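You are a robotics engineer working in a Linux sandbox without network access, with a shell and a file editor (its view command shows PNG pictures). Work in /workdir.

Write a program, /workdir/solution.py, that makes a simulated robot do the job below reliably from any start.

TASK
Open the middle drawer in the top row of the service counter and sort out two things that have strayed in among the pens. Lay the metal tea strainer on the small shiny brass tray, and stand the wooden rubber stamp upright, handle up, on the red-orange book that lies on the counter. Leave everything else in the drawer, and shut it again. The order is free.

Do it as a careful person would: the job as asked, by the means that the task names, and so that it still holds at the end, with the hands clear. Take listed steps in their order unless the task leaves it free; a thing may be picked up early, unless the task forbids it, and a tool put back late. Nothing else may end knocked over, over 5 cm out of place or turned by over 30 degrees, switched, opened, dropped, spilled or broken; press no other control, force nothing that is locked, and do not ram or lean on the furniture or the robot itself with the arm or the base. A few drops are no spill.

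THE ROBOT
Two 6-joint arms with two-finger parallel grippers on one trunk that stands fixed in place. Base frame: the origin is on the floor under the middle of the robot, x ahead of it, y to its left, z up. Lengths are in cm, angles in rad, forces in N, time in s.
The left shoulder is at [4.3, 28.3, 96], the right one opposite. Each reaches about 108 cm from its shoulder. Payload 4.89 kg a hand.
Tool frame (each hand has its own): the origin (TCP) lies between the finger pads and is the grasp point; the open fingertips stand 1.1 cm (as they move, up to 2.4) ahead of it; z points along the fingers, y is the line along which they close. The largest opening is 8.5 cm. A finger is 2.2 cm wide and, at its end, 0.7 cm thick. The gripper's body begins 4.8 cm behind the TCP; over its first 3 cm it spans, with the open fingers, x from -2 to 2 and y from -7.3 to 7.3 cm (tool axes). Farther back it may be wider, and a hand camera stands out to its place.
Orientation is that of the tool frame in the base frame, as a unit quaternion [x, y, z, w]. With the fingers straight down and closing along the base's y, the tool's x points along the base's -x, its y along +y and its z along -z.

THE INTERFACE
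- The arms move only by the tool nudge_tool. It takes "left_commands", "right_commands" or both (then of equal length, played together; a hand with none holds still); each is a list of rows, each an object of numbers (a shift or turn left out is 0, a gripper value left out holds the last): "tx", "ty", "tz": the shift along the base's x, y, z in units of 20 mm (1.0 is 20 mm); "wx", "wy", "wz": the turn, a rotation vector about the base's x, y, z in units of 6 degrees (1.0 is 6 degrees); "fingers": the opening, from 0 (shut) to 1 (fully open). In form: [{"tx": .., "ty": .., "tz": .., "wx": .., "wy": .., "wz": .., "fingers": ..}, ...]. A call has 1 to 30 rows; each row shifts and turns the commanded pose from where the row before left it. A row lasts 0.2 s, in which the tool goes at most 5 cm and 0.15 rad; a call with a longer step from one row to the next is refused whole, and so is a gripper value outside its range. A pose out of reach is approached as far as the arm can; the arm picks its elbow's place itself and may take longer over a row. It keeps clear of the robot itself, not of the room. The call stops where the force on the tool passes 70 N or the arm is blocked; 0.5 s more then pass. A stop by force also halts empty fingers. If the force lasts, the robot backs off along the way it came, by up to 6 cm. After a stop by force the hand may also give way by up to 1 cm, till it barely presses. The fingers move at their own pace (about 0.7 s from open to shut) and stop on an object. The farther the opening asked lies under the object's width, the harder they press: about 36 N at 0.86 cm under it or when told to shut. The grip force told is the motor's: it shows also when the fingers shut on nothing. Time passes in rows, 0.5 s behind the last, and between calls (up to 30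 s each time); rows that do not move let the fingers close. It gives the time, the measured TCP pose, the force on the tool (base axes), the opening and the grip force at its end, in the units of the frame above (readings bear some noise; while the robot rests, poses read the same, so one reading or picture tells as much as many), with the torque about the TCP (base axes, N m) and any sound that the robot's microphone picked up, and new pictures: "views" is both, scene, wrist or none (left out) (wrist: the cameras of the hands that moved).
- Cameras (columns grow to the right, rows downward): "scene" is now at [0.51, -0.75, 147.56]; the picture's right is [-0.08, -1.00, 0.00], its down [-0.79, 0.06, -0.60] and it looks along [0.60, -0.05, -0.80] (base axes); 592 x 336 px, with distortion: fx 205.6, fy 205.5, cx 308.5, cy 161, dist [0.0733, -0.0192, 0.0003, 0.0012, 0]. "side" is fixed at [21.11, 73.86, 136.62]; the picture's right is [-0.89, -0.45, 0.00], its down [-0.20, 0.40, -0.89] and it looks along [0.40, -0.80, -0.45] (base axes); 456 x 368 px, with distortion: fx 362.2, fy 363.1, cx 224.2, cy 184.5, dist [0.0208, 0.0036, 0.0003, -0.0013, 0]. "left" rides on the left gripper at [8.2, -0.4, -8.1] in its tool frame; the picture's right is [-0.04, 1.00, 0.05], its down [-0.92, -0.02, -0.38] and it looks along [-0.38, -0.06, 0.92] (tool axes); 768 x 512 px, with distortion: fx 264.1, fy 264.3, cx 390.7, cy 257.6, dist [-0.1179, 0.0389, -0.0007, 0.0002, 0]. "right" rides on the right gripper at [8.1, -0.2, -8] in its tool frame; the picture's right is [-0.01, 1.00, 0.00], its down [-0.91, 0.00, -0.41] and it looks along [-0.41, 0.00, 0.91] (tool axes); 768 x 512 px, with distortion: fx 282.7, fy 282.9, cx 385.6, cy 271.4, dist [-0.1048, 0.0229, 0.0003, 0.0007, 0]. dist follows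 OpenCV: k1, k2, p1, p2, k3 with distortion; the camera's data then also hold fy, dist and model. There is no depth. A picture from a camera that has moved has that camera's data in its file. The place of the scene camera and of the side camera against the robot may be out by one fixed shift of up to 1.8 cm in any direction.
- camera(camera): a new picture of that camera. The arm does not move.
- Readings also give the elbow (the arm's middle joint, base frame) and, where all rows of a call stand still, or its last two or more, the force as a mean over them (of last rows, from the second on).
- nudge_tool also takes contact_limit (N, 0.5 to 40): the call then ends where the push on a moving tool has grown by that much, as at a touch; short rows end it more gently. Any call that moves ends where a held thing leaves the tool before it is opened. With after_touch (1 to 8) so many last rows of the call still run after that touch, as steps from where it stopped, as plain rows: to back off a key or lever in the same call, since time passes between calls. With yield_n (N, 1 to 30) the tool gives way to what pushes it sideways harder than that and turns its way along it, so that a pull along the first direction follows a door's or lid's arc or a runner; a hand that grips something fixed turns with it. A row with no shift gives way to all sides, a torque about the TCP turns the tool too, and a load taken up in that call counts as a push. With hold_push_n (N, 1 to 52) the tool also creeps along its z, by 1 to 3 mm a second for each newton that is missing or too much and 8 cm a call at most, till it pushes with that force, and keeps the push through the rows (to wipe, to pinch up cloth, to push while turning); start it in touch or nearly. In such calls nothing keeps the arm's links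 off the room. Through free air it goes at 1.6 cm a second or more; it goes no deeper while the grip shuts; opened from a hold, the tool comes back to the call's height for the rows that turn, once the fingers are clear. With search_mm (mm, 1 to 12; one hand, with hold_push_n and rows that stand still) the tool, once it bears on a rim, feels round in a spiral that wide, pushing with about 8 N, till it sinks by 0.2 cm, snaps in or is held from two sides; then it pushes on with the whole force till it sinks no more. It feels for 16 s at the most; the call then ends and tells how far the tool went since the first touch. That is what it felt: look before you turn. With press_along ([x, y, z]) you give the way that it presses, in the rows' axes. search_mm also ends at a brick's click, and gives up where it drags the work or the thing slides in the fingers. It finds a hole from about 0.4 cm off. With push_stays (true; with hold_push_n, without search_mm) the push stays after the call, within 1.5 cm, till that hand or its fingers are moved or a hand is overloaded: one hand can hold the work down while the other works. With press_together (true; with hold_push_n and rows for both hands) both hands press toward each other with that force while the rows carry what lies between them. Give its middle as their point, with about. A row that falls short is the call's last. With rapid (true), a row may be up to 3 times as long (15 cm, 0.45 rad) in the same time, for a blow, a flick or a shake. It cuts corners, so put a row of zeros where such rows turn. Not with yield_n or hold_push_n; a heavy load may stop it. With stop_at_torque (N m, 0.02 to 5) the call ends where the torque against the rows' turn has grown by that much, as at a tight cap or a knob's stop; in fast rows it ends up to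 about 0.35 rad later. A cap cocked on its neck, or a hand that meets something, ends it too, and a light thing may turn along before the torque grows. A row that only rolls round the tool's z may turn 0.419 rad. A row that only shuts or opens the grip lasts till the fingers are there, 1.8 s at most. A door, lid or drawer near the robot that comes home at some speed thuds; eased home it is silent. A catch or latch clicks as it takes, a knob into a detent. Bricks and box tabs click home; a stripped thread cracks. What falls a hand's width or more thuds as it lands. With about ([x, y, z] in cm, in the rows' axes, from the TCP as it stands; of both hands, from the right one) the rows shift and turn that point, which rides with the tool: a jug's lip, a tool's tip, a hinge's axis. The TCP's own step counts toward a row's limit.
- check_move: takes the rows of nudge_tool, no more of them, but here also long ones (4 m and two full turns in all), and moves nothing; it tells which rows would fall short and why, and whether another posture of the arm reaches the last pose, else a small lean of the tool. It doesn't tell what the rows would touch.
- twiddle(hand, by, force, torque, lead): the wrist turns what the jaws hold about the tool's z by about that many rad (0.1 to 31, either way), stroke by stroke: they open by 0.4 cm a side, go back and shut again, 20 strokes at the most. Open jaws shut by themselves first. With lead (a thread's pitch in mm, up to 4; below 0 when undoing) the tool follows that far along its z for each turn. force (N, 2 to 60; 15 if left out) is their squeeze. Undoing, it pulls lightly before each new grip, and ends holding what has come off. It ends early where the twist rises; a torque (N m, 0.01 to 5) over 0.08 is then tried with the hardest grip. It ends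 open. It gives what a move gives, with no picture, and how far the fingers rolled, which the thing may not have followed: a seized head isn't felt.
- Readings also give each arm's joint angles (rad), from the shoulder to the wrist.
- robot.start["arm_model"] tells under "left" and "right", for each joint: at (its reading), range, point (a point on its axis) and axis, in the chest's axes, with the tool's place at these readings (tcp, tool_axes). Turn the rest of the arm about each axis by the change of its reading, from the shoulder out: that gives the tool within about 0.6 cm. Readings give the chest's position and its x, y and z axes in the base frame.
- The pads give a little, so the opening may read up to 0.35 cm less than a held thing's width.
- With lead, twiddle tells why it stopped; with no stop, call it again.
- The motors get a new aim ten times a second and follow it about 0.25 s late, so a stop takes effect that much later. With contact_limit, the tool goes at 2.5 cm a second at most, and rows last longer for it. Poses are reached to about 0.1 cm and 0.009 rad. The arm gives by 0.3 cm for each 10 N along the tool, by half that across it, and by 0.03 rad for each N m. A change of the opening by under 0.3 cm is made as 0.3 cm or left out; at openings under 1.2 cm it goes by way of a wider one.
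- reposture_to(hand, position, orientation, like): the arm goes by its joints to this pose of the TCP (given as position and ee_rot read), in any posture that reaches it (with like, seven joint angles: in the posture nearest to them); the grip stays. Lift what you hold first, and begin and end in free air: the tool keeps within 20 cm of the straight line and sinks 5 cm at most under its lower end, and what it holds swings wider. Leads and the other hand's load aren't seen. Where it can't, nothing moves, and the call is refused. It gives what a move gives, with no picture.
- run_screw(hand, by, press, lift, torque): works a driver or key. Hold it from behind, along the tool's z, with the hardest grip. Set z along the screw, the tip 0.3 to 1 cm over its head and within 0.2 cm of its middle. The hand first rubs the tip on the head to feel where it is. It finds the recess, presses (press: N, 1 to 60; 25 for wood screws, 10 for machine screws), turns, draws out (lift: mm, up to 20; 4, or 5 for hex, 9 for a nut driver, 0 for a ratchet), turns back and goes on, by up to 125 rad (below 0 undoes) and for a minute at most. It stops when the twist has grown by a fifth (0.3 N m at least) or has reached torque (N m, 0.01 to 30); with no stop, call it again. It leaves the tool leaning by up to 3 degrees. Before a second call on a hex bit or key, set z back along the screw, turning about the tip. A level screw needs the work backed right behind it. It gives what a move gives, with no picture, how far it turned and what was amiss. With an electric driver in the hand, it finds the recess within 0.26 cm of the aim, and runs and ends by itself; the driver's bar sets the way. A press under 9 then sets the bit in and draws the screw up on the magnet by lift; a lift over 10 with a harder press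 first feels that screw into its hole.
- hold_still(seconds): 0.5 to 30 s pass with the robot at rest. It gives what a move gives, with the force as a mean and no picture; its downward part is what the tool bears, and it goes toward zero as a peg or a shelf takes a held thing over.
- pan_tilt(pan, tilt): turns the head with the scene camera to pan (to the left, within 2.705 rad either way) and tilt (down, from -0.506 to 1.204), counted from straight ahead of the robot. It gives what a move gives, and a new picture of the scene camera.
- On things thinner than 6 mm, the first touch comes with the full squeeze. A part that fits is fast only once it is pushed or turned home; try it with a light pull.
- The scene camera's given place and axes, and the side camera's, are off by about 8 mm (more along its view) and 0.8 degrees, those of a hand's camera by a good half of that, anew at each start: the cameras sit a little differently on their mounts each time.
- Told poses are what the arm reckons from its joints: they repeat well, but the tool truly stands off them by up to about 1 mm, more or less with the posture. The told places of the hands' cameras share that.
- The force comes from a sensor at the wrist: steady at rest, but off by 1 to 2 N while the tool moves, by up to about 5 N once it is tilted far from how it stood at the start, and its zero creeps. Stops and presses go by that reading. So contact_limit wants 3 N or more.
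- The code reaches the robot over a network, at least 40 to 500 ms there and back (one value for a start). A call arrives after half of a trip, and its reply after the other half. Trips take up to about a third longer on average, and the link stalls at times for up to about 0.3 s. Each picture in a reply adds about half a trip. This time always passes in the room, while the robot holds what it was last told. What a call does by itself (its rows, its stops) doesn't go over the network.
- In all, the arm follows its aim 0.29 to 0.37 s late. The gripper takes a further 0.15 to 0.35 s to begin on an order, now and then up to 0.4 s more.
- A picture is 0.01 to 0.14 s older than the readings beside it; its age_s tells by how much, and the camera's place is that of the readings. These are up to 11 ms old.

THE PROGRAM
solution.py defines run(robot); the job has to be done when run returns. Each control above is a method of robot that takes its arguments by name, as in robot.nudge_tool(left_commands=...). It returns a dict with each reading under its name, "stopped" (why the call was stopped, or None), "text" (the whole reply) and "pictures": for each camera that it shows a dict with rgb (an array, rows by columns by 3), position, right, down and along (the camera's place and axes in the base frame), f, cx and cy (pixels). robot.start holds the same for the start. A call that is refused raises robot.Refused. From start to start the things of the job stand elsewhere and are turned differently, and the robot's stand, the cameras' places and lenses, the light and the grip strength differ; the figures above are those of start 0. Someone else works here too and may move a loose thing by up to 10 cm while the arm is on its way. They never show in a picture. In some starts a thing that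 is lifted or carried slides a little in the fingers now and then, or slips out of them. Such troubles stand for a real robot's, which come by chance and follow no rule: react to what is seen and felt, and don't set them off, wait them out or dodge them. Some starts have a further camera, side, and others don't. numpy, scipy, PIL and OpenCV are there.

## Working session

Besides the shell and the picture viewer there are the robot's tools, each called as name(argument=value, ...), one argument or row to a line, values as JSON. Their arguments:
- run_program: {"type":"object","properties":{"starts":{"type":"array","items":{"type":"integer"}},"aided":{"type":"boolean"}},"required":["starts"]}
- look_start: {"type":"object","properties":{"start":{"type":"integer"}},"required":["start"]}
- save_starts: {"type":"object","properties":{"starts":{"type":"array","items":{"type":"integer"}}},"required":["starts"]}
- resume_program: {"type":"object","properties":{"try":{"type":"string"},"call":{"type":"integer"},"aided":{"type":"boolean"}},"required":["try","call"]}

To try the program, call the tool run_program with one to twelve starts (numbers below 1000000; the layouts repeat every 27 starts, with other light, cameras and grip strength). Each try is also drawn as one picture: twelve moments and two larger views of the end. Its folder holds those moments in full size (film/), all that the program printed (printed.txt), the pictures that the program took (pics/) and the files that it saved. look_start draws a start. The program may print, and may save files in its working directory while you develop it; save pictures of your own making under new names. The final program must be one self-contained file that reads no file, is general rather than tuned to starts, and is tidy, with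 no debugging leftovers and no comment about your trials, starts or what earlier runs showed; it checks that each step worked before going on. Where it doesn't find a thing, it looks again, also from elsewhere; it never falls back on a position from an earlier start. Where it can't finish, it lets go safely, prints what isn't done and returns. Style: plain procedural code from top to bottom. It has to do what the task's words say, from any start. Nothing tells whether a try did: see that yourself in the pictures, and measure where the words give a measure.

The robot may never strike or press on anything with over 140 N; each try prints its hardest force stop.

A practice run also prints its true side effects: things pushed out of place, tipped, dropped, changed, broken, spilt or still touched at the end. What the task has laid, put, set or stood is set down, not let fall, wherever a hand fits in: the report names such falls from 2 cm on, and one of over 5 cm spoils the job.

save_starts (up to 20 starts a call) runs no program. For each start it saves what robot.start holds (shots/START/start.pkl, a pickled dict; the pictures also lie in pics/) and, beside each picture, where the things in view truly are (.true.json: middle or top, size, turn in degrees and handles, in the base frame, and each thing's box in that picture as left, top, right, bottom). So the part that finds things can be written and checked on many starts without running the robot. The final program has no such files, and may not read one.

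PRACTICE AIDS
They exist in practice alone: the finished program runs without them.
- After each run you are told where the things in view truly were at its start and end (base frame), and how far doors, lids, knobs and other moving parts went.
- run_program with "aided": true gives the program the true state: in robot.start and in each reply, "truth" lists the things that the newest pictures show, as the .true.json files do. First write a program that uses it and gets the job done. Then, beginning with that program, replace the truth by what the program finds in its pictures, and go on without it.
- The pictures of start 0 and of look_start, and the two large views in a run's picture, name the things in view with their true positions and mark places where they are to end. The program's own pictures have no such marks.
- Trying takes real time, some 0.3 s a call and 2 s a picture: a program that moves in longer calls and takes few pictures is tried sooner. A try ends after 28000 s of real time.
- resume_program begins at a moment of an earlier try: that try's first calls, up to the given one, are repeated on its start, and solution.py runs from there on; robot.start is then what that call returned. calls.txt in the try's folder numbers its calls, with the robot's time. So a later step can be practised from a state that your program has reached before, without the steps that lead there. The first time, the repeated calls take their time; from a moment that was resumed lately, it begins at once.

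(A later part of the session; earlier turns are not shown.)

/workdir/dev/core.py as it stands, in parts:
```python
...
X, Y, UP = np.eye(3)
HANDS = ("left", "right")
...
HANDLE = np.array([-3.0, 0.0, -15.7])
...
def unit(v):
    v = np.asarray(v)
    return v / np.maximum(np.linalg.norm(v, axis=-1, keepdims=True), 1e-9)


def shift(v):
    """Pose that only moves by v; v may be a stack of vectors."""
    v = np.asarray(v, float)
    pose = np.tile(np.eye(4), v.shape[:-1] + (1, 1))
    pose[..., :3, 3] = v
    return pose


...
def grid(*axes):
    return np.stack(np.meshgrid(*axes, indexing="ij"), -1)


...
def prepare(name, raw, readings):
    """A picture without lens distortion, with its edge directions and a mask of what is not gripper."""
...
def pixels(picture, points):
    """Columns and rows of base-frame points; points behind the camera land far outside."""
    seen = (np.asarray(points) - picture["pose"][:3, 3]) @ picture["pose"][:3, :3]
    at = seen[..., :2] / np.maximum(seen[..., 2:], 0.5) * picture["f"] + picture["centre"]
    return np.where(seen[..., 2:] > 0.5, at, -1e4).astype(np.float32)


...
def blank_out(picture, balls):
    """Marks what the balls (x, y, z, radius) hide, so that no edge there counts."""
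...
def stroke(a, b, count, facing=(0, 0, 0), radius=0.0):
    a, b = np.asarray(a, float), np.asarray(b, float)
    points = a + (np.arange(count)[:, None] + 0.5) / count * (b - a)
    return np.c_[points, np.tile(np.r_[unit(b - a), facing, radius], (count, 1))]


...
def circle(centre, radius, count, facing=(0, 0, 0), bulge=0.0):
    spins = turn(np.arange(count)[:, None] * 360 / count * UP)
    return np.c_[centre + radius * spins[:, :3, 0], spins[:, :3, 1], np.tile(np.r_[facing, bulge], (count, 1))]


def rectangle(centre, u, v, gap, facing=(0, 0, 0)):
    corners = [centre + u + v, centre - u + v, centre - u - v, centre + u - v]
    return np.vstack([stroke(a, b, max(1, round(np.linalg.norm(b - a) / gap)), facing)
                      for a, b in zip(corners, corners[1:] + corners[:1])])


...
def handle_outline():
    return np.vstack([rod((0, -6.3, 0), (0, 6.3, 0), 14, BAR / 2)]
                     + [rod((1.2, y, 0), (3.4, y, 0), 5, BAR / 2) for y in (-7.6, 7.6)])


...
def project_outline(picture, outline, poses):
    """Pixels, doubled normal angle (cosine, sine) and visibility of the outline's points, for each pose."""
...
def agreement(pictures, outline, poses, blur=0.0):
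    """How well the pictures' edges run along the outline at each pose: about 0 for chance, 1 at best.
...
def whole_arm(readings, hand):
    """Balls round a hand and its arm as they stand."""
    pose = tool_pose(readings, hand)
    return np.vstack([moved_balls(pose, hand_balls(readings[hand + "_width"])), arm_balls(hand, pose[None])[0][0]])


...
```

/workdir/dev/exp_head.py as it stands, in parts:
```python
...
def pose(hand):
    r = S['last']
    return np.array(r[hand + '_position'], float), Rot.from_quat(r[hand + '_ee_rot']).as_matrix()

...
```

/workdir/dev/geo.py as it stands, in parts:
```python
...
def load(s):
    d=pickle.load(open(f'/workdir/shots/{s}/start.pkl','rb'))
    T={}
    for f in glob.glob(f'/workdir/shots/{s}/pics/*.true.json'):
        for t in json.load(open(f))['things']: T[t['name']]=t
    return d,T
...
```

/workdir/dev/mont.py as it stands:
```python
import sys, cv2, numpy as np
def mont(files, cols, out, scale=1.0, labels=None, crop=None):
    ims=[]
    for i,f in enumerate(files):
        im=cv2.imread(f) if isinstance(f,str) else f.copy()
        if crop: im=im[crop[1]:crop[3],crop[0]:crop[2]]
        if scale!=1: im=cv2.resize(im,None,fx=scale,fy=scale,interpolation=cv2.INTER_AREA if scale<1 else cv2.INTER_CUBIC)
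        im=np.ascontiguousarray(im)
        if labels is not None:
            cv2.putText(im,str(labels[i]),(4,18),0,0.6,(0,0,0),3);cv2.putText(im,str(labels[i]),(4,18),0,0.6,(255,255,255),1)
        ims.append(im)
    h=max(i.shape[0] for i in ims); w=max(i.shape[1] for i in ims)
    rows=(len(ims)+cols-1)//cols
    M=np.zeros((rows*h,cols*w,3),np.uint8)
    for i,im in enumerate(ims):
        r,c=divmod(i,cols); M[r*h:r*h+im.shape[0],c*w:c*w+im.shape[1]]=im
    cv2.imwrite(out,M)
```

run_program(
  starts=[1,2,3,19,6,10],
  aided=true,
)

```text
start 1: the program ran to its end; ended at 223 s after 114 calls; force stops 0; side effects: none; picture: runs/009_start1/film.png
truly, at the start (base frame, cm): middle top drawer middle [80.3, -12.1, 61.7], slid to 0.0 (shut 0.0, open 40.0); book middle [89.0, 5.8, 85.7], turned -110.0 degrees; brass tray top [79.5, -30.4, 85.0], turned 37.0 degrees; brass tray middle [79.5, -30.4, 85.3], turned 37.0 degrees; cover of slow sundays middle [89.0, 5.7, 87.0], turned to -0.0 degrees (shut 0.0, open 178.0)
truly, at the end (base frame, cm): middle top drawer middle [80.3, -12.1, 61.7], slid to 0.0 (shut 0.0, open 40.0); rubber stamp middle [92.6, -5.1, 61.9], turned -97.0 degrees; book middle [89.0, 5.8, 85.7], turned -110.0 degrees; tea strainer middle [85.5, -28.5, 60.4], turned 158.0 degrees; brass tray top [79.5, -30.4, 85.0], turned 37.0 degrees; brass tray middle [79.5, -30.4, 85.3], turned 37.0 degrees; paper slip middle [72.2, 2.4, 58.0], its own corners [[68.8, 9.0, 58.0], [68.1, -3.7, 58.0], [75.6, -4.1, 58.0], [76.3, 8.5, 58.0]], 100% lying open
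truly, parts that move: middle top drawer slides from 0 (shut) to 400 (open) mm: 0 at the start, 0 to 394.7 on the way, 0 at the end; cover of slow sundays turns from 0 (shut) to 178 (open) degrees: -0 at the start, -0 to -0 on the way, -0 at the end; middle second drawer slides from 0 (shut) to 400 (open) mm: 0 at the start, 0 to 0 on the way, 0 at the end; left top drawer slides from 0 (shut) to 400 (open) mm: 45.4 at the start, 45.4 to 45.4 on the way, 45.4 at the end

start 2: the program ran to its end; ended at 172 s after 110 calls; force stops 0; side effects: none; picture: runs/009_start2/film.png
truly, at the start (base frame, cm): middle top drawer middle [82.8, 7.1, 61.5], slid to 0.0 (shut 0.0, open 40.0); book middle [88.3, 28.5, 85.5], turned -76.0 degrees; brass tray top [82.9, -24.0, 84.7], turned 67.0 degrees; cover of slow sundays middle [88.4, 28.3, 86.8], turned to -0.0 degrees (shut 0.0, open 178.0); brass tray middle [82.9, -24.0, 85.0], turned 67.0 degrees
truly, at the end (base frame, cm): middle top drawer middle [82.8, 7.1, 61.5], slid to 0.0 (shut 0.0, open 40.0); book middle [88.3, 28.5, 85.5], turned -76.0 degrees; brass tray top [82.9, -24.0, 84.7], turned 67.0 degrees; paper slip middle [72.4, 20.0, 57.8], its own corners [[67.8, 25.8, 57.8], [69.3, 13.2, 57.8], [76.9, 14.1, 57.8], [75.4, 26.7, 57.8]], 100% lying open; brass tray middle [82.9, -24.0, 85.0], turned 67.0 degrees
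truly, parts that move: middle top drawer slides from 0 (shut) to 400 (open) mm: 0 at the start, 0 to 395.9 on the way, 0 at the end; cover of slow sundays turns from 0 (shut) to 178 (open) degrees: -0 at the start, -0 to -0 on the way, -0 at the end; towel warmer switch turns from 0 (shut) to 44 (open) degrees: 0 at the start, 0 to 0 on the way, 0 at the end; middle second drawer slides from 0 (shut) to 400 (open) mm: 73.6 at the start, 73.6 to 73.6 on the way, 73.6 at the end

start 3: the program ran to its end; ended at 183 s after 113 calls; force stops 0; side effects: none; picture: runs/009_start3/film.png
truly, at the start (base frame, cm): middle top drawer middle [81.3, 3.7, 61.6], slid to 0.0 (shut 0.0, open 40.0); book middle [87.3, 22.6, 85.6], turned -98.0 degrees; brass tray top [77.3, -5.3, 84.8], turned 116.0 degrees; brass tray middle [77.3, -5.3, 85.1], turned 116.0 degrees; cover of slow sundays middle [87.2, 22.4, 86.9], turned to -0.0 degrees (shut 0.0, open 178.0)
truly, at the end (base frame, cm): middle top drawer middle [81.3, 3.7, 61.6], slid to 0.0 (shut 0.0, open 40.0); rubber stamp middle [91.2, 19.0, 61.7], turned -53.0 degrees; book middle [87.3, 22.6, 85.6], turned -98.0 degrees; tea strainer middle [76.7, -10.0, 60.2], turned 110.0 degrees; brass tray top [77.3, -5.3, 84.8], turned 116.0 degrees; brass tray middle [77.3, -5.3, 85.1], turned 116.0 degrees; paper slip middle [71.9, 17.3, 57.9], its own corners [[67.8, 23.5, 57.9], [68.3, 10.8, 57.8], [75.9, 11.1, 57.9], [75.4, 23.8, 57.8]], 100% lying open; pen middle [78.7, 2.1, 58.3], turned 2.0 degrees; pen middle [78.5, 5.6, 58.3], turned 2.0 degrees
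truly, parts that move: middle top drawer slides from 0 (shut) to 400 (open) mm: 0 at the start, 0 to 396 on the way, 0 at the end; cover of slow sundays turns from 0 (shut) to 178 (open) degrees: -0 at the start, -0 to -0 on the way, -0 at the end; middle second drawer slides from 0 (shut) to 400 (open) mm: 0 at the start, 0 to 0 on the way, 0 at the end

start 19: the program ran to its end; ended at 196 s after 112 calls; force stops 0; side effects: none; picture: runs/009_start19/film.png
truly, at the start (base frame, cm): middle top drawer middle [74.0, -10.3, 62.2], slid to 4.67 (shut 0.0, open 40.0); rubber stamp middle [64.2, -13.0, 62.3], turned 37.0 degrees; book middle [89.8, 9.7, 86.2], turned -100.0 degrees; tea strainer middle [79.9, -23.0, 60.8], turned 59.0 degrees; brass tray top [78.9, -44.5, 85.4], turned 105.0 degrees; cover of slow sundays middle [89.8, 9.5, 87.5], turned to -0.0 degrees (shut 0.0, open 178.0); brass tray middle [78.9, -44.5, 85.7], turned 105.0 degrees
truly, at the end (base frame, cm): middle top drawer middle [78.7, -10.8, 62.2], slid to 0.02 (shut 0.0, open 40.0); rubber stamp middle [68.8, -13.6, 62.3], turned 37.0 degrees; book middle [89.8, 9.7, 86.2], turned -100.0 degrees; tea strainer middle [84.6, -23.6, 60.8], turned 59.0 degrees; brass tray top [78.9, -44.5, 85.4], turned 105.0 degrees; pen middle [73.0, -8.6, 59.0], turned -7.0 degrees; pen middle [73.4, -5.2, 59.0], turned -7.0 degrees; paper slip middle [71.5, 4.1, 58.5], its own corners [[68.4, 10.9, 58.5], [66.9, -1.7, 58.5], [74.5, -2.6, 58.5], [76.0, 10.0, 58.5]], 100% lying open
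truly, parts that move: middle top drawer slides from 0 (shut) to 400 (open) mm: 46.7 at the start, 0.2 to 396 on the way, 0.2 at the end; cover of slow sundays turns from 0 (shut) to 178 (open) degrees: -0 at the start, -0 to -0 on the way, -0 at the end; middle second drawer slides from 0 (shut) to 400 (open) mm: 0 at the start, 0 to 0 on the way, 0 at the end

start 6: the program ran to its end; ended at 268 s after 142 calls; force stops 0; side effects: the hand isn't clear of drawer; picture: runs/009_start6/film.png
truly, at the start (base frame, cm): middle top drawer middle [95.6, 22.7, 62.8], slid to 0.0 (shut 0.0, open 40.0); book middle [105.7, 39.4, 86.8], turned -91.0 degrees; brass tray top [95.5, -15.2, 86.1], turned -76.0 degrees
truly, at the end (base frame, cm): middle top drawer middle [70.5, 23.1, 62.8], slid to 25.07 (shut 0.0, open 40.0); rubber stamp middle [69.8, 37.5, 63.0], turned -161.0 degrees; book middle [105.7, 39.4, 86.8], turned -91.0 degrees; tea strainer middle [92.7, 12.6, 61.4], turned 112.0 degrees; brass tray top [95.5, -15.2, 86.1], turned -76.0 degrees; pen middle [71.9, 21.0, 59.6], turned 6.0 degrees; pen middle [70.0, 25.8, 59.6], turned -5.0 degrees; brass tray middle [95.5, -15.2, 86.4], turned -76.0 degrees; paper slip middle [61.9, 37.2, 59.1], its own corners [[58.2, 43.6, 59.1], [58.0, 30.9, 59.1], [65.6, 30.8, 59.1], [65.8, 43.5, 59.1]], 100% lying open
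truly, parts that move: middle top drawer slides from 0 (shut) to 400 (open) mm: 0 at the start, 0 to 393.9 on the way, 250.7 at the end; cover of slow sundays turns from 0 (shut) to 178 (open) degrees: -0 at the start, -0 to -0 on the way, -0 at the end; middle second drawer slides from 0 (shut) to 400 (open) mm: 0 at the start, 0 to 0 on the way, 0 at the end

start 10: the program ran to its end; ended at 219 s after 128 calls; force stops 0; side effects: none; picture: runs/009_start10/film.png
truly, at the start (base frame, cm): middle top drawer middle [84.7, -10.5, 62.5], slid to 3.33 (shut 0.0, open 40.0); rubber stamp middle [78.9, -13.3, 62.7], turned -56.0 degrees; book middle [104.0, -3.5, 86.5], turned -117.0 degrees; brass tray top [65.9, -38.7, 85.8], turned -106.0 degrees; brass tray middle [65.9, -38.7, 86.1], turned -106.0 degrees
truly, at the end (base frame, cm): middle top drawer middle [68.8, 2.7, 62.5], slid to 24.03 (shut 0.0, open 40.0); rubber stamp middle [63.0, -0.1, 62.7], turned -56.0 degrees; book middle [104.0, -3.5, 86.5], turned -117.0 degrees; tea strainer middle [73.6, -17.3, 61.1], turned -113.0 degrees; brass tray top [65.9, -38.7, 85.8], turned -106.0 degrees; paper slip middle [70.8, 19.2, 58.8], its own corners [[71.9, 26.5, 58.8], [63.8, 16.7, 58.8], [69.7, 11.9, 58.8], [77.8, 21.6, 58.8]], 100% lying open; pen middle [68.4, 1.0, 59.3], turned -40.0 degrees; pen middle [70.6, 3.8, 59.3], turned -40.0 degrees
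truly, parts that move: middle top drawer slides from 0 (shut) to 400 (open) mm: 33.3 at the start, 33.2 to 398.9 on the way, 240.3 at the end; middle second drawer slides from 0 (shut) to 400 (open) mm: 59 at the start, 59 to 59 on the way, 59 at the end; cover of slow sundays turns from 0 (shut) to 178 (open) degrees: -0 at the start, -0 to -0 on the way, -0 at the end
```

```bash
cd /workdir && for s in 6 10; do echo == $s; sed -n '/NOTE.*inside/,$p' runs/009_start$s/printed.txt | cut -c1-230 | head -48; done; grep -a "NOTE.*counter" runs/009*/printed.txt | cut -c1-150
```

```text
== 6
NOTE 86 inside 39.21 4 
NOTE 86 options ((left wall_hold (8 1 15) 23.82) (left wall_hold (8 -1 15) 23.82) (left wall_hold (8 1 0) 24.32)) 
  call 87 144.8 left 3 [57.18, 13.1, 81.81] F [0.1, -0.7, -0.1] w 3.25 
  call 89 148.1 left 11 [43.95, 45.82, 74.5] F [0.6, 0.1, -0.9] w 3.25 
  call 90 149.7 left 9 [44.17, 45.79, 73.7] F [0.1, -1.3, 0.8] w 3.25 stopped in row 5 (left hand): the force on the tool changed by as much as was asked; the commanded pose now lies on the row's line, as far along as the tool got
  call 91 151.3 left 3 [44.15, 45.81, 73.74] F [0.0, 1.0, 0.8] w 2.83 
  call 92 153.4 left 6 [43.06, 45.81, 77.55] F [0.7, -0.2, -0.7] w 2.83 
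NOTE 92 options ((left wall_hold (8 -1 15) 23.82) (left wall_hold (8 1 0) 24.32) (left wall_hold (8 -1 0) 24.32)) 
  call 93 155.0 left 3 [43.06, 45.82, 77.55] F [0.5, -0.1, -0.5] w 3.16 
  call 95 160.2 left 21 [43.08, -1.17, 74.49] F [0.4, 0.8, -0.2] w 3.16 
  call 96 163.0 left 9 [44.15, -1.07, 70.68] F [0.2, 0.0, 0.2] w 3.16 
  call 97 165.3 left 3 [44.13, -0.26, 70.7] F [-0.6, 26.9, 4.4] w 1.2 
  call 98 167.6 left 7 [49.27, -0.35, 70.72] F [-2.9, 50.7, 9.2] w 1.2 
  call 99 170.7 left 3 [49.29, -0.34, 70.72] F [-0.1, 0.1, -0.3] w 2.83 
  call 100 172.8 left 6 [48.25, -2.01, 74.49] F [0.7, 0.7, -0.4] w 2.83 
NOTE 100 options ((left handle_hold 90 0.00) (left handle_hold -90 0.00) (left wall_hold (8 1 0) 24.21)) 
  call 101 174.5 left 3 [48.19, -1.95, 74.48] F [0.3, 0.1, -0.4] w 3.25 
  call 103 177.5 left 10 [48.18, -1.93, 106.26] F [0.7, 0.1, -1.3] w 3.25 
  call 104 181.1 left 14 [37.18, 22.39, 106.22] F [0.8, -0.1, -0.4] w 3.25 
  call 105 184.0 left 10 [37.18, 22.47, 74.2] F [0.4, -0.1, -0.1] w 3.25 
  call 106 186.4 left 9 [38.01, 22.46, 71.47] F [0.2, 0.1, -0.7] w 3.25 stopped in row 8 (left hand): the force on the tool changed by as much as was asked; the commanded pose now lies on the row's line, as far along as the tool g
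  call 107 188.1 left 3 [37.99, 22.46, 71.48] F [-0.1, 0.4, -0.5] w 2.83 
  call 108 190.1 left 6 [36.73, 22.46, 75.32] F [0.8, -0.1, -1.1] w 2.83 
NOTE 108 options ((left handle_hold -90 0.00) (left wall_hold (8 1 0) 24.21) (left wall_hold (8 -1 0) 24.21)) 
  call 109 191.8 left 3 [36.74, 22.46, 75.32] F [0.9, 0.1, -1.0] w 3.25 
  call 111 197.8 left 25 [37.23, 22.42, 74.14] F [0.1, 0.0, -0.4] w 3.25 
  call 112 200.2 left 9 [38.04, 22.38, 71.42] F [0.7, 0.4, -0.7] w 3.25 stopped in row 8 (left hand): the force on the tool changed by as much as was asked; the commanded pose now lies on the row's line, as far along as the tool g
  call 113 202.1 left 3 [38.04, 22.37, 71.45] F [0.6, 0.5, -0.7] w 2.83 
  call 114 204.2 left 6 [36.83, 22.38, 75.27] F [0.6, 0.7, -1.0] w 2.83 
NOTE 114 options ((left wall_hold (8 1 0) 24.21) (left wall_hold (8 -1 0) 24.21) (right wall_hold (8 -1 15) 23.72)) 
  call 115 205.8 left 3 [36.83, 22.39, 75.27] F [0.7, 0.4, -0.7] w 3.25 
  call 117 208.7 left 9 [36.76, 22.41, 106.24] F [0.6, 0.2, -0.9] w 3.25 
  call 118 212.3 left 14 [50.02, 45.69, 106.28] F [-0.4, 0.1, 0.0] w 3.25 
  call 119 215.2 left 10 [49.97, 45.68, 74.67] F [0.3, 0.3, 0.9] w 3.25 
  call 120 216.9 left 9 [49.94, 45.67, 73.49] F [-1.1, -0.7, 2.9] w 3.25 stopped in row 5 (left hand): the force on the tool changed by as much as was asked; the commanded pose now lies on the row's line, as far along as the tool 
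  call 121 218.8 left 3 [49.93, 45.68, 73.53] F [-0.8, 0.5, 1.9] w 2.83 
  call 122 220.8 left 6 [49.91, 45.65, 77.46] F [-0.2, -0.1, -0.6] w 2.83 
NOTE 122 options ((left wall_hold (8 -1 0) 24.21) (right wall_hold (8 -1 15) 23.72) (right wall_hold (8 -1 0) 24.21)) 
  call 123 222.4 left 3 [49.92, 45.66, 77.47] F [-0.6, -0.2, -0.6] w 3.25 
  call 125 225.3 left 9 [49.85, 45.61, 106.23] F [-0.1, 0.1, -0.8] w 3.25 
  call 126 228.8 left 13 [49.33, -1.17, 106.24] F [0.1, 0.7, 0.0] w 3.25 
  call 127 231.6 left 10 [49.3, -1.12, 74.71] F [-0.1, 0.2, 1.2] w 3.25 
  call 128 234.4 left 9 [49.21, -1.13, 70.62] F [-0.2, 0.3, 0.8] w 3.25 
  call 129 236.7 left 3 [49.24, -0.33, 70.67] F [-0.4, 25.3, 5.2] w 1.2 
  call 130 238.9 left 7 [54.19, -0.43, 70.67] F [-0.5, 48.6, 10.3] w 1.2 
  call 131 242.0 left 3 [54.2, -0.42, 70.67] F [-0.7, -0.1, 0.6] w 2.77 
  call 132 244.1 left 6 [54.17, -2.06, 74.62] F [-0.2, 0.2, 0.3] w 2.77 
NOTE 132 options ((right wall_hold (8 -1 15) 23.74) (right wall_hold (8 -1 0) 24.23) (left wall_hold (11 1 15) 26.70)) 
== 10
NOTE 88 inside 39.38 4 
NOTE 88 options ((left wall_hold (8 1 15) 23.93) (left wall_hold (8 -1 15) 23.93) (left wall_hold (8 1 0) 24.42)) 
  call 89 132.9 left 3 [51.53, 4.59, 81.73] F [0.7, -0.2, -0.4] w 3.18 
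  call 91 135.7 left 10 [61.39, 38.45, 74.53] F [-0.9, -0.3, 1.3] w 3.18 
  call 92 138.4 left 9 [62.2, 37.77, 70.66] F [-0.4, 0.6, 1.0] w 3.18 
  call 93 140.3 left 3 [62.7, 38.42, 70.74] F [16.1, 18.8, 0.7] w 1.19 
  call 94 142.5 left 7 [66.73, 35.1, 70.73] F [29.8, 37.7, 0.4] w 1.19 
  call 95 145.5 left 3 [66.77, 35.08, 70.73] F [-1.0, 0.7, 0.5] w 2.76 
  call 96 147.4 left 6 [65.24, 35.22, 73.2] F [21.0, 23.5, -35.0] w 2.87 
NOTE 96 options ((left handle_hold 90 0.00) (left handle_hold -90 0.00) (left wall_hold (8 -1 15) 23.79)) 
  call 97 150.6 left 3 [65.15, 35.11, 73.43] F [-0.5, 0.0, 0.8] w 3.25 
  call 99 154.6 left 16 [64.77, 34.38, 107.43] F [-0.2, 0.5, -0.4] w 3.25 
NOTE 99 options ((left handle_hold -90 0.00) (left wall_hold (8 -1 15) 23.79) (left wall_hold (8 1 0) 24.28)) 
  call 100 156.2 left 3 [64.78, 34.38, 107.41] F [-0.2, 0.3, -0.5] w 3.25 
  call 102 159.8 left 14 [41.67, 24.32, 106.34] F [0.6, 1.1, 0.1] w 3.25 
  call 103 162.6 left 10 [41.62, 24.32, 74.13] F [-0.7, 0.6, 0.1] w 3.25 
  call 104 165.0 left 9 [42.4, 23.79, 71.4] F [-0.8, 0.4, -0.3] w 3.25 stopped in row 8 (left hand): the force on the tool changed by as much as was asked; the commanded pose now lies on the row's line, as far along as the tool go
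  call 105 166.7 left 3 [42.38, 23.78, 71.43] F [-1.1, 1.0, 0.3] w 2.83 
  call 106 168.7 left 6 [41.41, 24.59, 75.29] F [0.4, 0.3, -0.1] w 2.83 
NOTE 106 options ((left wall_hold (8 -1 15) 23.79) (left wall_hold (8 1 0) 24.28) (left wall_hold (8 -1 0) 24.28)) 
  call 107 170.2 left 3 [41.4, 24.58, 75.27] F [0.0, 0.5, -0.2] w 3.25 
  call 109 172.9 left 9 [41.38, 24.56, 106.27] F [0.1, 0.6, 0.6] w 3.25 
  call 110 176.4 left 14 [35.65, -1.02, 106.33] F [0.0, 0.2, 0.6] w 3.25 
  call 111 179.2 left 10 [35.62, -1.0, 74.52] F [0.3, 0.1, 0.1] w 3.25 
  call 112 182.1 left 9 [36.54, -1.68, 70.64] F [0.0, 1.0, 0.1] w 3.25 
  call 113 184.0 left 3 [36.68, -1.45, 70.65] F [8.0, 7.5, 2.5] w 1.19 
  call 114 186.1 left 7 [40.63, -4.72, 70.66] F [10.3, 16.7, 0.9] w 1.19 
  call 115 188.3 left 7 [44.7, -8.13, 70.66] F [18.4, 20.8, 2.9] w 1.19 
  call 116 191.1 left 3 [44.7, -8.13, 70.66] F [0.7, 1.0, -0.3] w 2.76 
  call 117 193.0 left 6 [43.32, -8.19, 74.56] F [0.5, 0.6, -0.5] w 2.76 
NOTE 117 options ((right handle_hold -90 0.00)) 
  call 119 196.0 left 10 [43.3, -8.16, 106.35] F [-0.5, 1.0, -0.5] w 2.76 
  call 120 199.9 left 16 [39.91, 51.98, 123.94] F [-0.3, 0.3, 0.1] w 2.76 
  call 121 201.9 right 3 [40.06, -51.95, 123.89] F [0.0, 0.1, -0.3] w 3.15 
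  call 123 208.8 right 30 [49.51, 16.83, 106.38] F [-0.5, -0.7, 0.3] w 3.15 
  call 124 209.8 right 1 [49.59, 17.66, 106.22] F [-0.4, -0.3, 0.3] w 3.15 
  call 125 213.5 right 15 [49.79, 17.63, 74.14] F [-0.4, -0.2, 0.8] w 3.15 
  call 126 216.1 right 9 [50.56, 17.06, 71.1] F [-0.4, 0.2, 0.1] w 3.15 stopped in row 9 (right hand): the force on the tool changed by as much as was asked; the commanded pose now lies on the row's line, as far along as the tool 
  call 127 217.5 right 3 [50.52, 17.04, 71.14] F [-0.4, 0.1, 0.5] w 2.76 
  call 128 219.4 right 6 [49.52, 17.83, 74.93] F [-0.5, -0.5, 0.0] w 2.76 
NOTE 128 options () 
NOTE 128 shut False 
cpu 10.0
                                                                                                                                                                                                                                      
runs/009_start1/printed.txt:NOTE 36 counter <[ 60.43 -10.72  84.52] yaw -3.3 tilt 0.0> 0.73  ERR <[ 0.02  0.25 -0.08] yaw -0.0 tilt 0.0>
runs/009_start10/printed.txt:NOTE 43 counter <[71.54 -0.27 85.28] yaw -39.5 tilt 0.0> 0.78  ERR <[-0.05 -0.49 -0.12] yaw 0.0 tilt 0.0>
runs/009_start19/printed.txt:NOTE 36 counter <[58.85 -8.5  85.  ] yaw -6.7 tilt 0.0> 0.79  ERR <[ 0.04  0.   -0.  ] yaw 0.1 tilt 0.0>
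runs/009_start2/printed.txt:NOTE 36 counter <[63.14  4.12 84.07] yaw 6.8 tilt 0.0> 0.75  ERR <[ 0.08 -0.64 -0.23] yaw 0.0 tilt 0.0>
runs/009_start3/printed.txt:NOTE 36 counter <[61.38  2.68 84.28] yaw 2.3 tilt 0.0> 0.76  ERR <[ 0.08 -0.24 -0.12] yaw 0.0 tilt 0.0>
runs/009_start6/printed.txt:NOTE 30 counter <[75.71 21.85 85.27] yaw -0.9 tilt 0.0> 0.76  ERR <[ 0.13 -1.11 -0.43] yaw -0.1 tilt 0.0>
```

```bash
cd /workdir/dev
cat > logs.py <<'E'
import sys,pickle; sys.path.insert(0,'/workdir/dev')
import core
from core import *
from mont import mont
core.note=lambda *a:None; core.keep=lambda *a:None
np.set_printoptions(precision=2,suppress=True,linewidth=200)
def true_counter(D):
    h,c=np.array(D['handles'][0]),np.array(D['centre']); a=unit((c-h)*[1,1,0])
    C=shift(h+a*(D['now']+3)+15.7*UP); C[:3,:3]=np.array([a,np.cross(UP,a),UP]).T
    return C
def yaw_of(P): return np.degrees(np.arctan2(P[1,0],P[0,0]))
class Run:
    def __init__(s,d):
        s.d=d; s.start,s.log,s.kept=pickle.load(open((d if '/' in d else '/workdir/runs/'+d)+'/log.pkl','rb'))
        Ds=[t for r in [s.start]+[r for _,_,r in s.log if r] for t in r.get('truth') or [] if t['name']=='middle top drawer']
        if Ds:
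            a,b=min(Ds,key=lambda D:D['now']),max(Ds,key=lambda D:D['now'])
            s.C=true_counter(a)
            if b['now']-a['now']>20:
                v=unit((np.array(a['centre'])-b['handles'][0])*[1,1,0]); s.C[:3,:3]=np.array([v,np.cross(UP,v),UP]).T
    def pic(s,i,mounts=None):
        n,kw,r=s.log[i]; name=kw['camera']
        now=[q for m,_,q in s.log[:i] if q and m in('nudge_tool','pan_tilt','hold_still')][-1]
        p=prepare(name,r['pictures'][name],now); p['index']=i; p['truth']={t['name']:t for t in r.get('truth') or []}
        if mounts: p['pose']=p['told']@mounts.get(name,np.eye(4))
        for h in HANDS: blank_out(p,whole_arm(now,h))
        return p
    def get(s,tag,k=0):
        _,st,T,m,idx=[x for x in s.kept if x[0]==tag][k]
        return st,T,m,[s.pic(i,m) for i in idx]
def draw(p,outline,pose,im=None,col=(0,255,0),S=2):
    if im is None: im=cv2.resize(p['rgb'][...,::-1],None,fx=S,fy=S,interpolation=cv2.INTER_CUBIC)
    at,_,_,sh=project_outline(p,outline,pose[None])
    for q in at[0][sh[0]]:
        if abs(q).max()<5000: cv2.circle(im,tuple(np.round(((q+.5)*S-.5)*4).astype(int).tolist()),4,col,-1,cv2.LINE_AA,2)
    return im
def crop(p,im,point,r,S=2):
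    c=((pixels(p,point)+.5)*S).astype(int); c=np.clip(c,0,[im.shape[1],im.shape[0]])
    im=cv2.copyMakeBorder(im,r,r,r,r,cv2.BORDER_CONSTANT); return im[c[1]:c[1]+2*r,c[0]:c[0]+2*r]
E
cat > t7.py <<'E'
from logs import *
r=Run('009_start19'); st,T,m,P=r.get('handle')
H=r.C@shift(HANDLE-T['middle top drawer']['now']*X)
o=np.vstack([handle_outline(),rectangle(np.array([3.7,0,-5.0]),25.5*Y,10.3*UP,2)])
ims=[draw(p,o,H,S=2)[150:700,300:1500] for p in P]
mont(ims,1,'m0.png')
E
python3 t7.py
```

```text
(no output)
```

View /workdir/dev/m0.png

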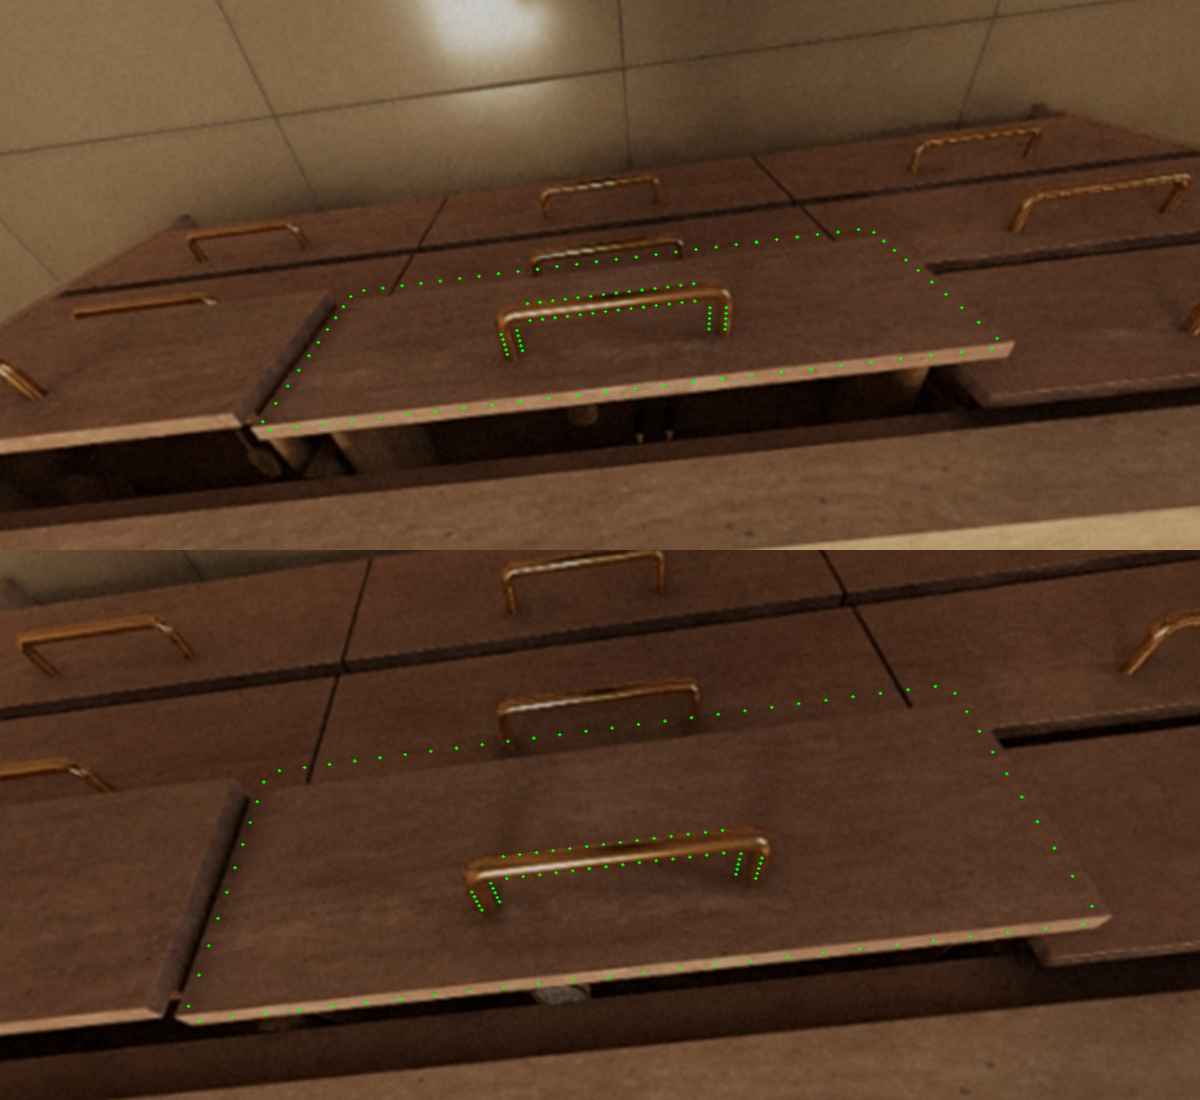

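```bash
cd /workdir/dev && cat > t8.py <<'E'
from logs import *
import glob
runs=sorted(glob.glob('/workdir/runs/009_*'))
def section(P,frame,line,ua,us,va,vs):
    g=grid(us,vs).reshape(-1,2); poses=frame@shift(g[:,:1]*ua+g[:,1:]*va)
    return agreement(P,line,poses).reshape(len(us),len(vs))
ar=lambda a,b:np.arange(a,b+1e-6,0.1)
specs={
 'slab xz':(('counter','handle','inside'),0,stroke((0,-30,0),(0,30,0),20),X,ar(-4,5),UP,ar(-13,3)),
 'end yz L':(('counter',),0,stroke((1,0,0),(22,0,0),20),Y,ar(75,85),UP,ar(-4,4)),
 'end yz R':(('counter',),0,stroke((1,0,0),(22,0,0),20),Y,ar(-85,-75),UP,ar(-4,4)),
 'front xz':(('handle','inside'),1,stroke((0,-6,0),(0,6,0),10),X,ar(-5,7),UP,ar(-31,-8)),
 'posts':(('handle',),1,stroke((-1.8,0,0),(0,0,0),8),Y,ar(-10,10),UP,ar(-17,-14)),
 'wall L':(('inside',),1,stroke((10,0,0),(34,0,0),16),Y,ar(19,27),UP,ar(-29,-11)),
 'wall R':(('inside',),1,stroke((10,0,0),(34,0,0),16),Y,ar(-27,-19),UP,ar(-29,-11)),
 'back':(('inside',),1,stroke((0,-18,0),(0,18,0),16),X,ar(38,48),UP,ar(-29,-13)),
}
acc={k:[] for k in specs}
for d in runs:
    r=Run(d)
    for tag in('counter','handle','inside'):
        st,T,m,P=r.get(tag); now=P[-1]['truth'].get('middle top drawer',T['middle top drawer'])['now']
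        for k,(tags,mov,line,ua,us,va,vs) in specs.items():
            if tag in tags: acc[k].append(section(P,r.C@shift(-now*mov*X),line,ua,us,va,vs))
ims=[]
for k,(tags,mov,line,ua,us,va,vs) in specs.items():
    A=np.mean(acc[k],0); pk=(A==ndimage.maximum_filter(A,7)); i,j=np.nonzero(pk); o=np.argsort(-A[i,j])[:7]
    print(k,[(round(float(us[i[q]]),1),round(float(vs[j[q]]),1),round(float(A[i[q],j[q]]),2)) for q in o])
    im=cv2.applyColorMap(np.uint8(np.clip(A.T[::-1]*300,0,255)),cv2.COLORMAP_JET); im=cv2.resize(im,None,fx=2,fy=2); ims.append(im)
mont(ims,4,'m0.png',labels=list(specs))
E
python3 t8.py
```

```text
slab xz [(0.6, -7.8, 0.74), (3.1, -12.3, 0.58), (0.6, -0.2, 0.55), (1.1, -11.1, 0.52), (-2.0, -6.8, 0.49), (-0.9, -9.6, 0.41), (0.7, -9.5, 0.4)]
end yz L [(80.8, 0.1, 0.54), (84.3, 2.4, 0.04), (82.1, 3.0, 0.03), (80.9, 3.7, 0.03), (85.0, 3.7, 0.01), (75.0, -0.3, -0.0), (75.7, -0.2, -0.0)]
end yz R [(-80.8, 0.0, 0.57), (-79.8, 3.9, 0.04), (-75.1, -0.1, 0.01), (-85.0, 4.0, 0.01), (-82.0, 3.8, -0.0), (-84.3, 2.0, -0.0), (-79.0, -2.8, -0.01)]
front xz [(1.7, -10.7, 0.45), (-2.8, -15.4, 0.43), (-2.3, -16.2, 0.42), (1.3, -30.0, 0.42), (0.8, -29.3, 0.42), (-3.7, -14.8, 0.42), (2.9, -12.0, 0.39)]
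posts [(-8.7, -16.0, 0.57), (7.4, -15.6, 0.54), (8.6, -15.5, 0.53), (-7.4, -15.5, 0.49), (-4.1, -14.3, 0.04), (9.6, -14.0, 0.01), (0.3, -14.0, -0.02)]
wall L [(22.9, -26.3, 0.68), (25.1, -28.4, 0.48), (21.3, -22.9, 0.44), (20.2, -20.5, 0.43), (21.8, -23.9, 0.43), (24.1, -14.7, 0.4), (24.8, -15.5, 0.39)]
wall R [(-24.1, -14.7, 0.55), (-24.9, -15.6, 0.53), (-22.9, -26.4, 0.49), (-23.7, -28.2, 0.47), (-23.9, -28.6, 0.47), (-23.9, -27.3, 0.47), (-24.7, -29.0, 0.45)]
back [(43.7, -13.0, 0.7), (44.7, -26.3, 0.68), (40.9, -21.7, 0.59), (47.9, -15.8, 0.56), (46.7, -26.8, 0.45), (38.0, -20.1, 0.45), (38.8, -21.0, 0.44)]
```

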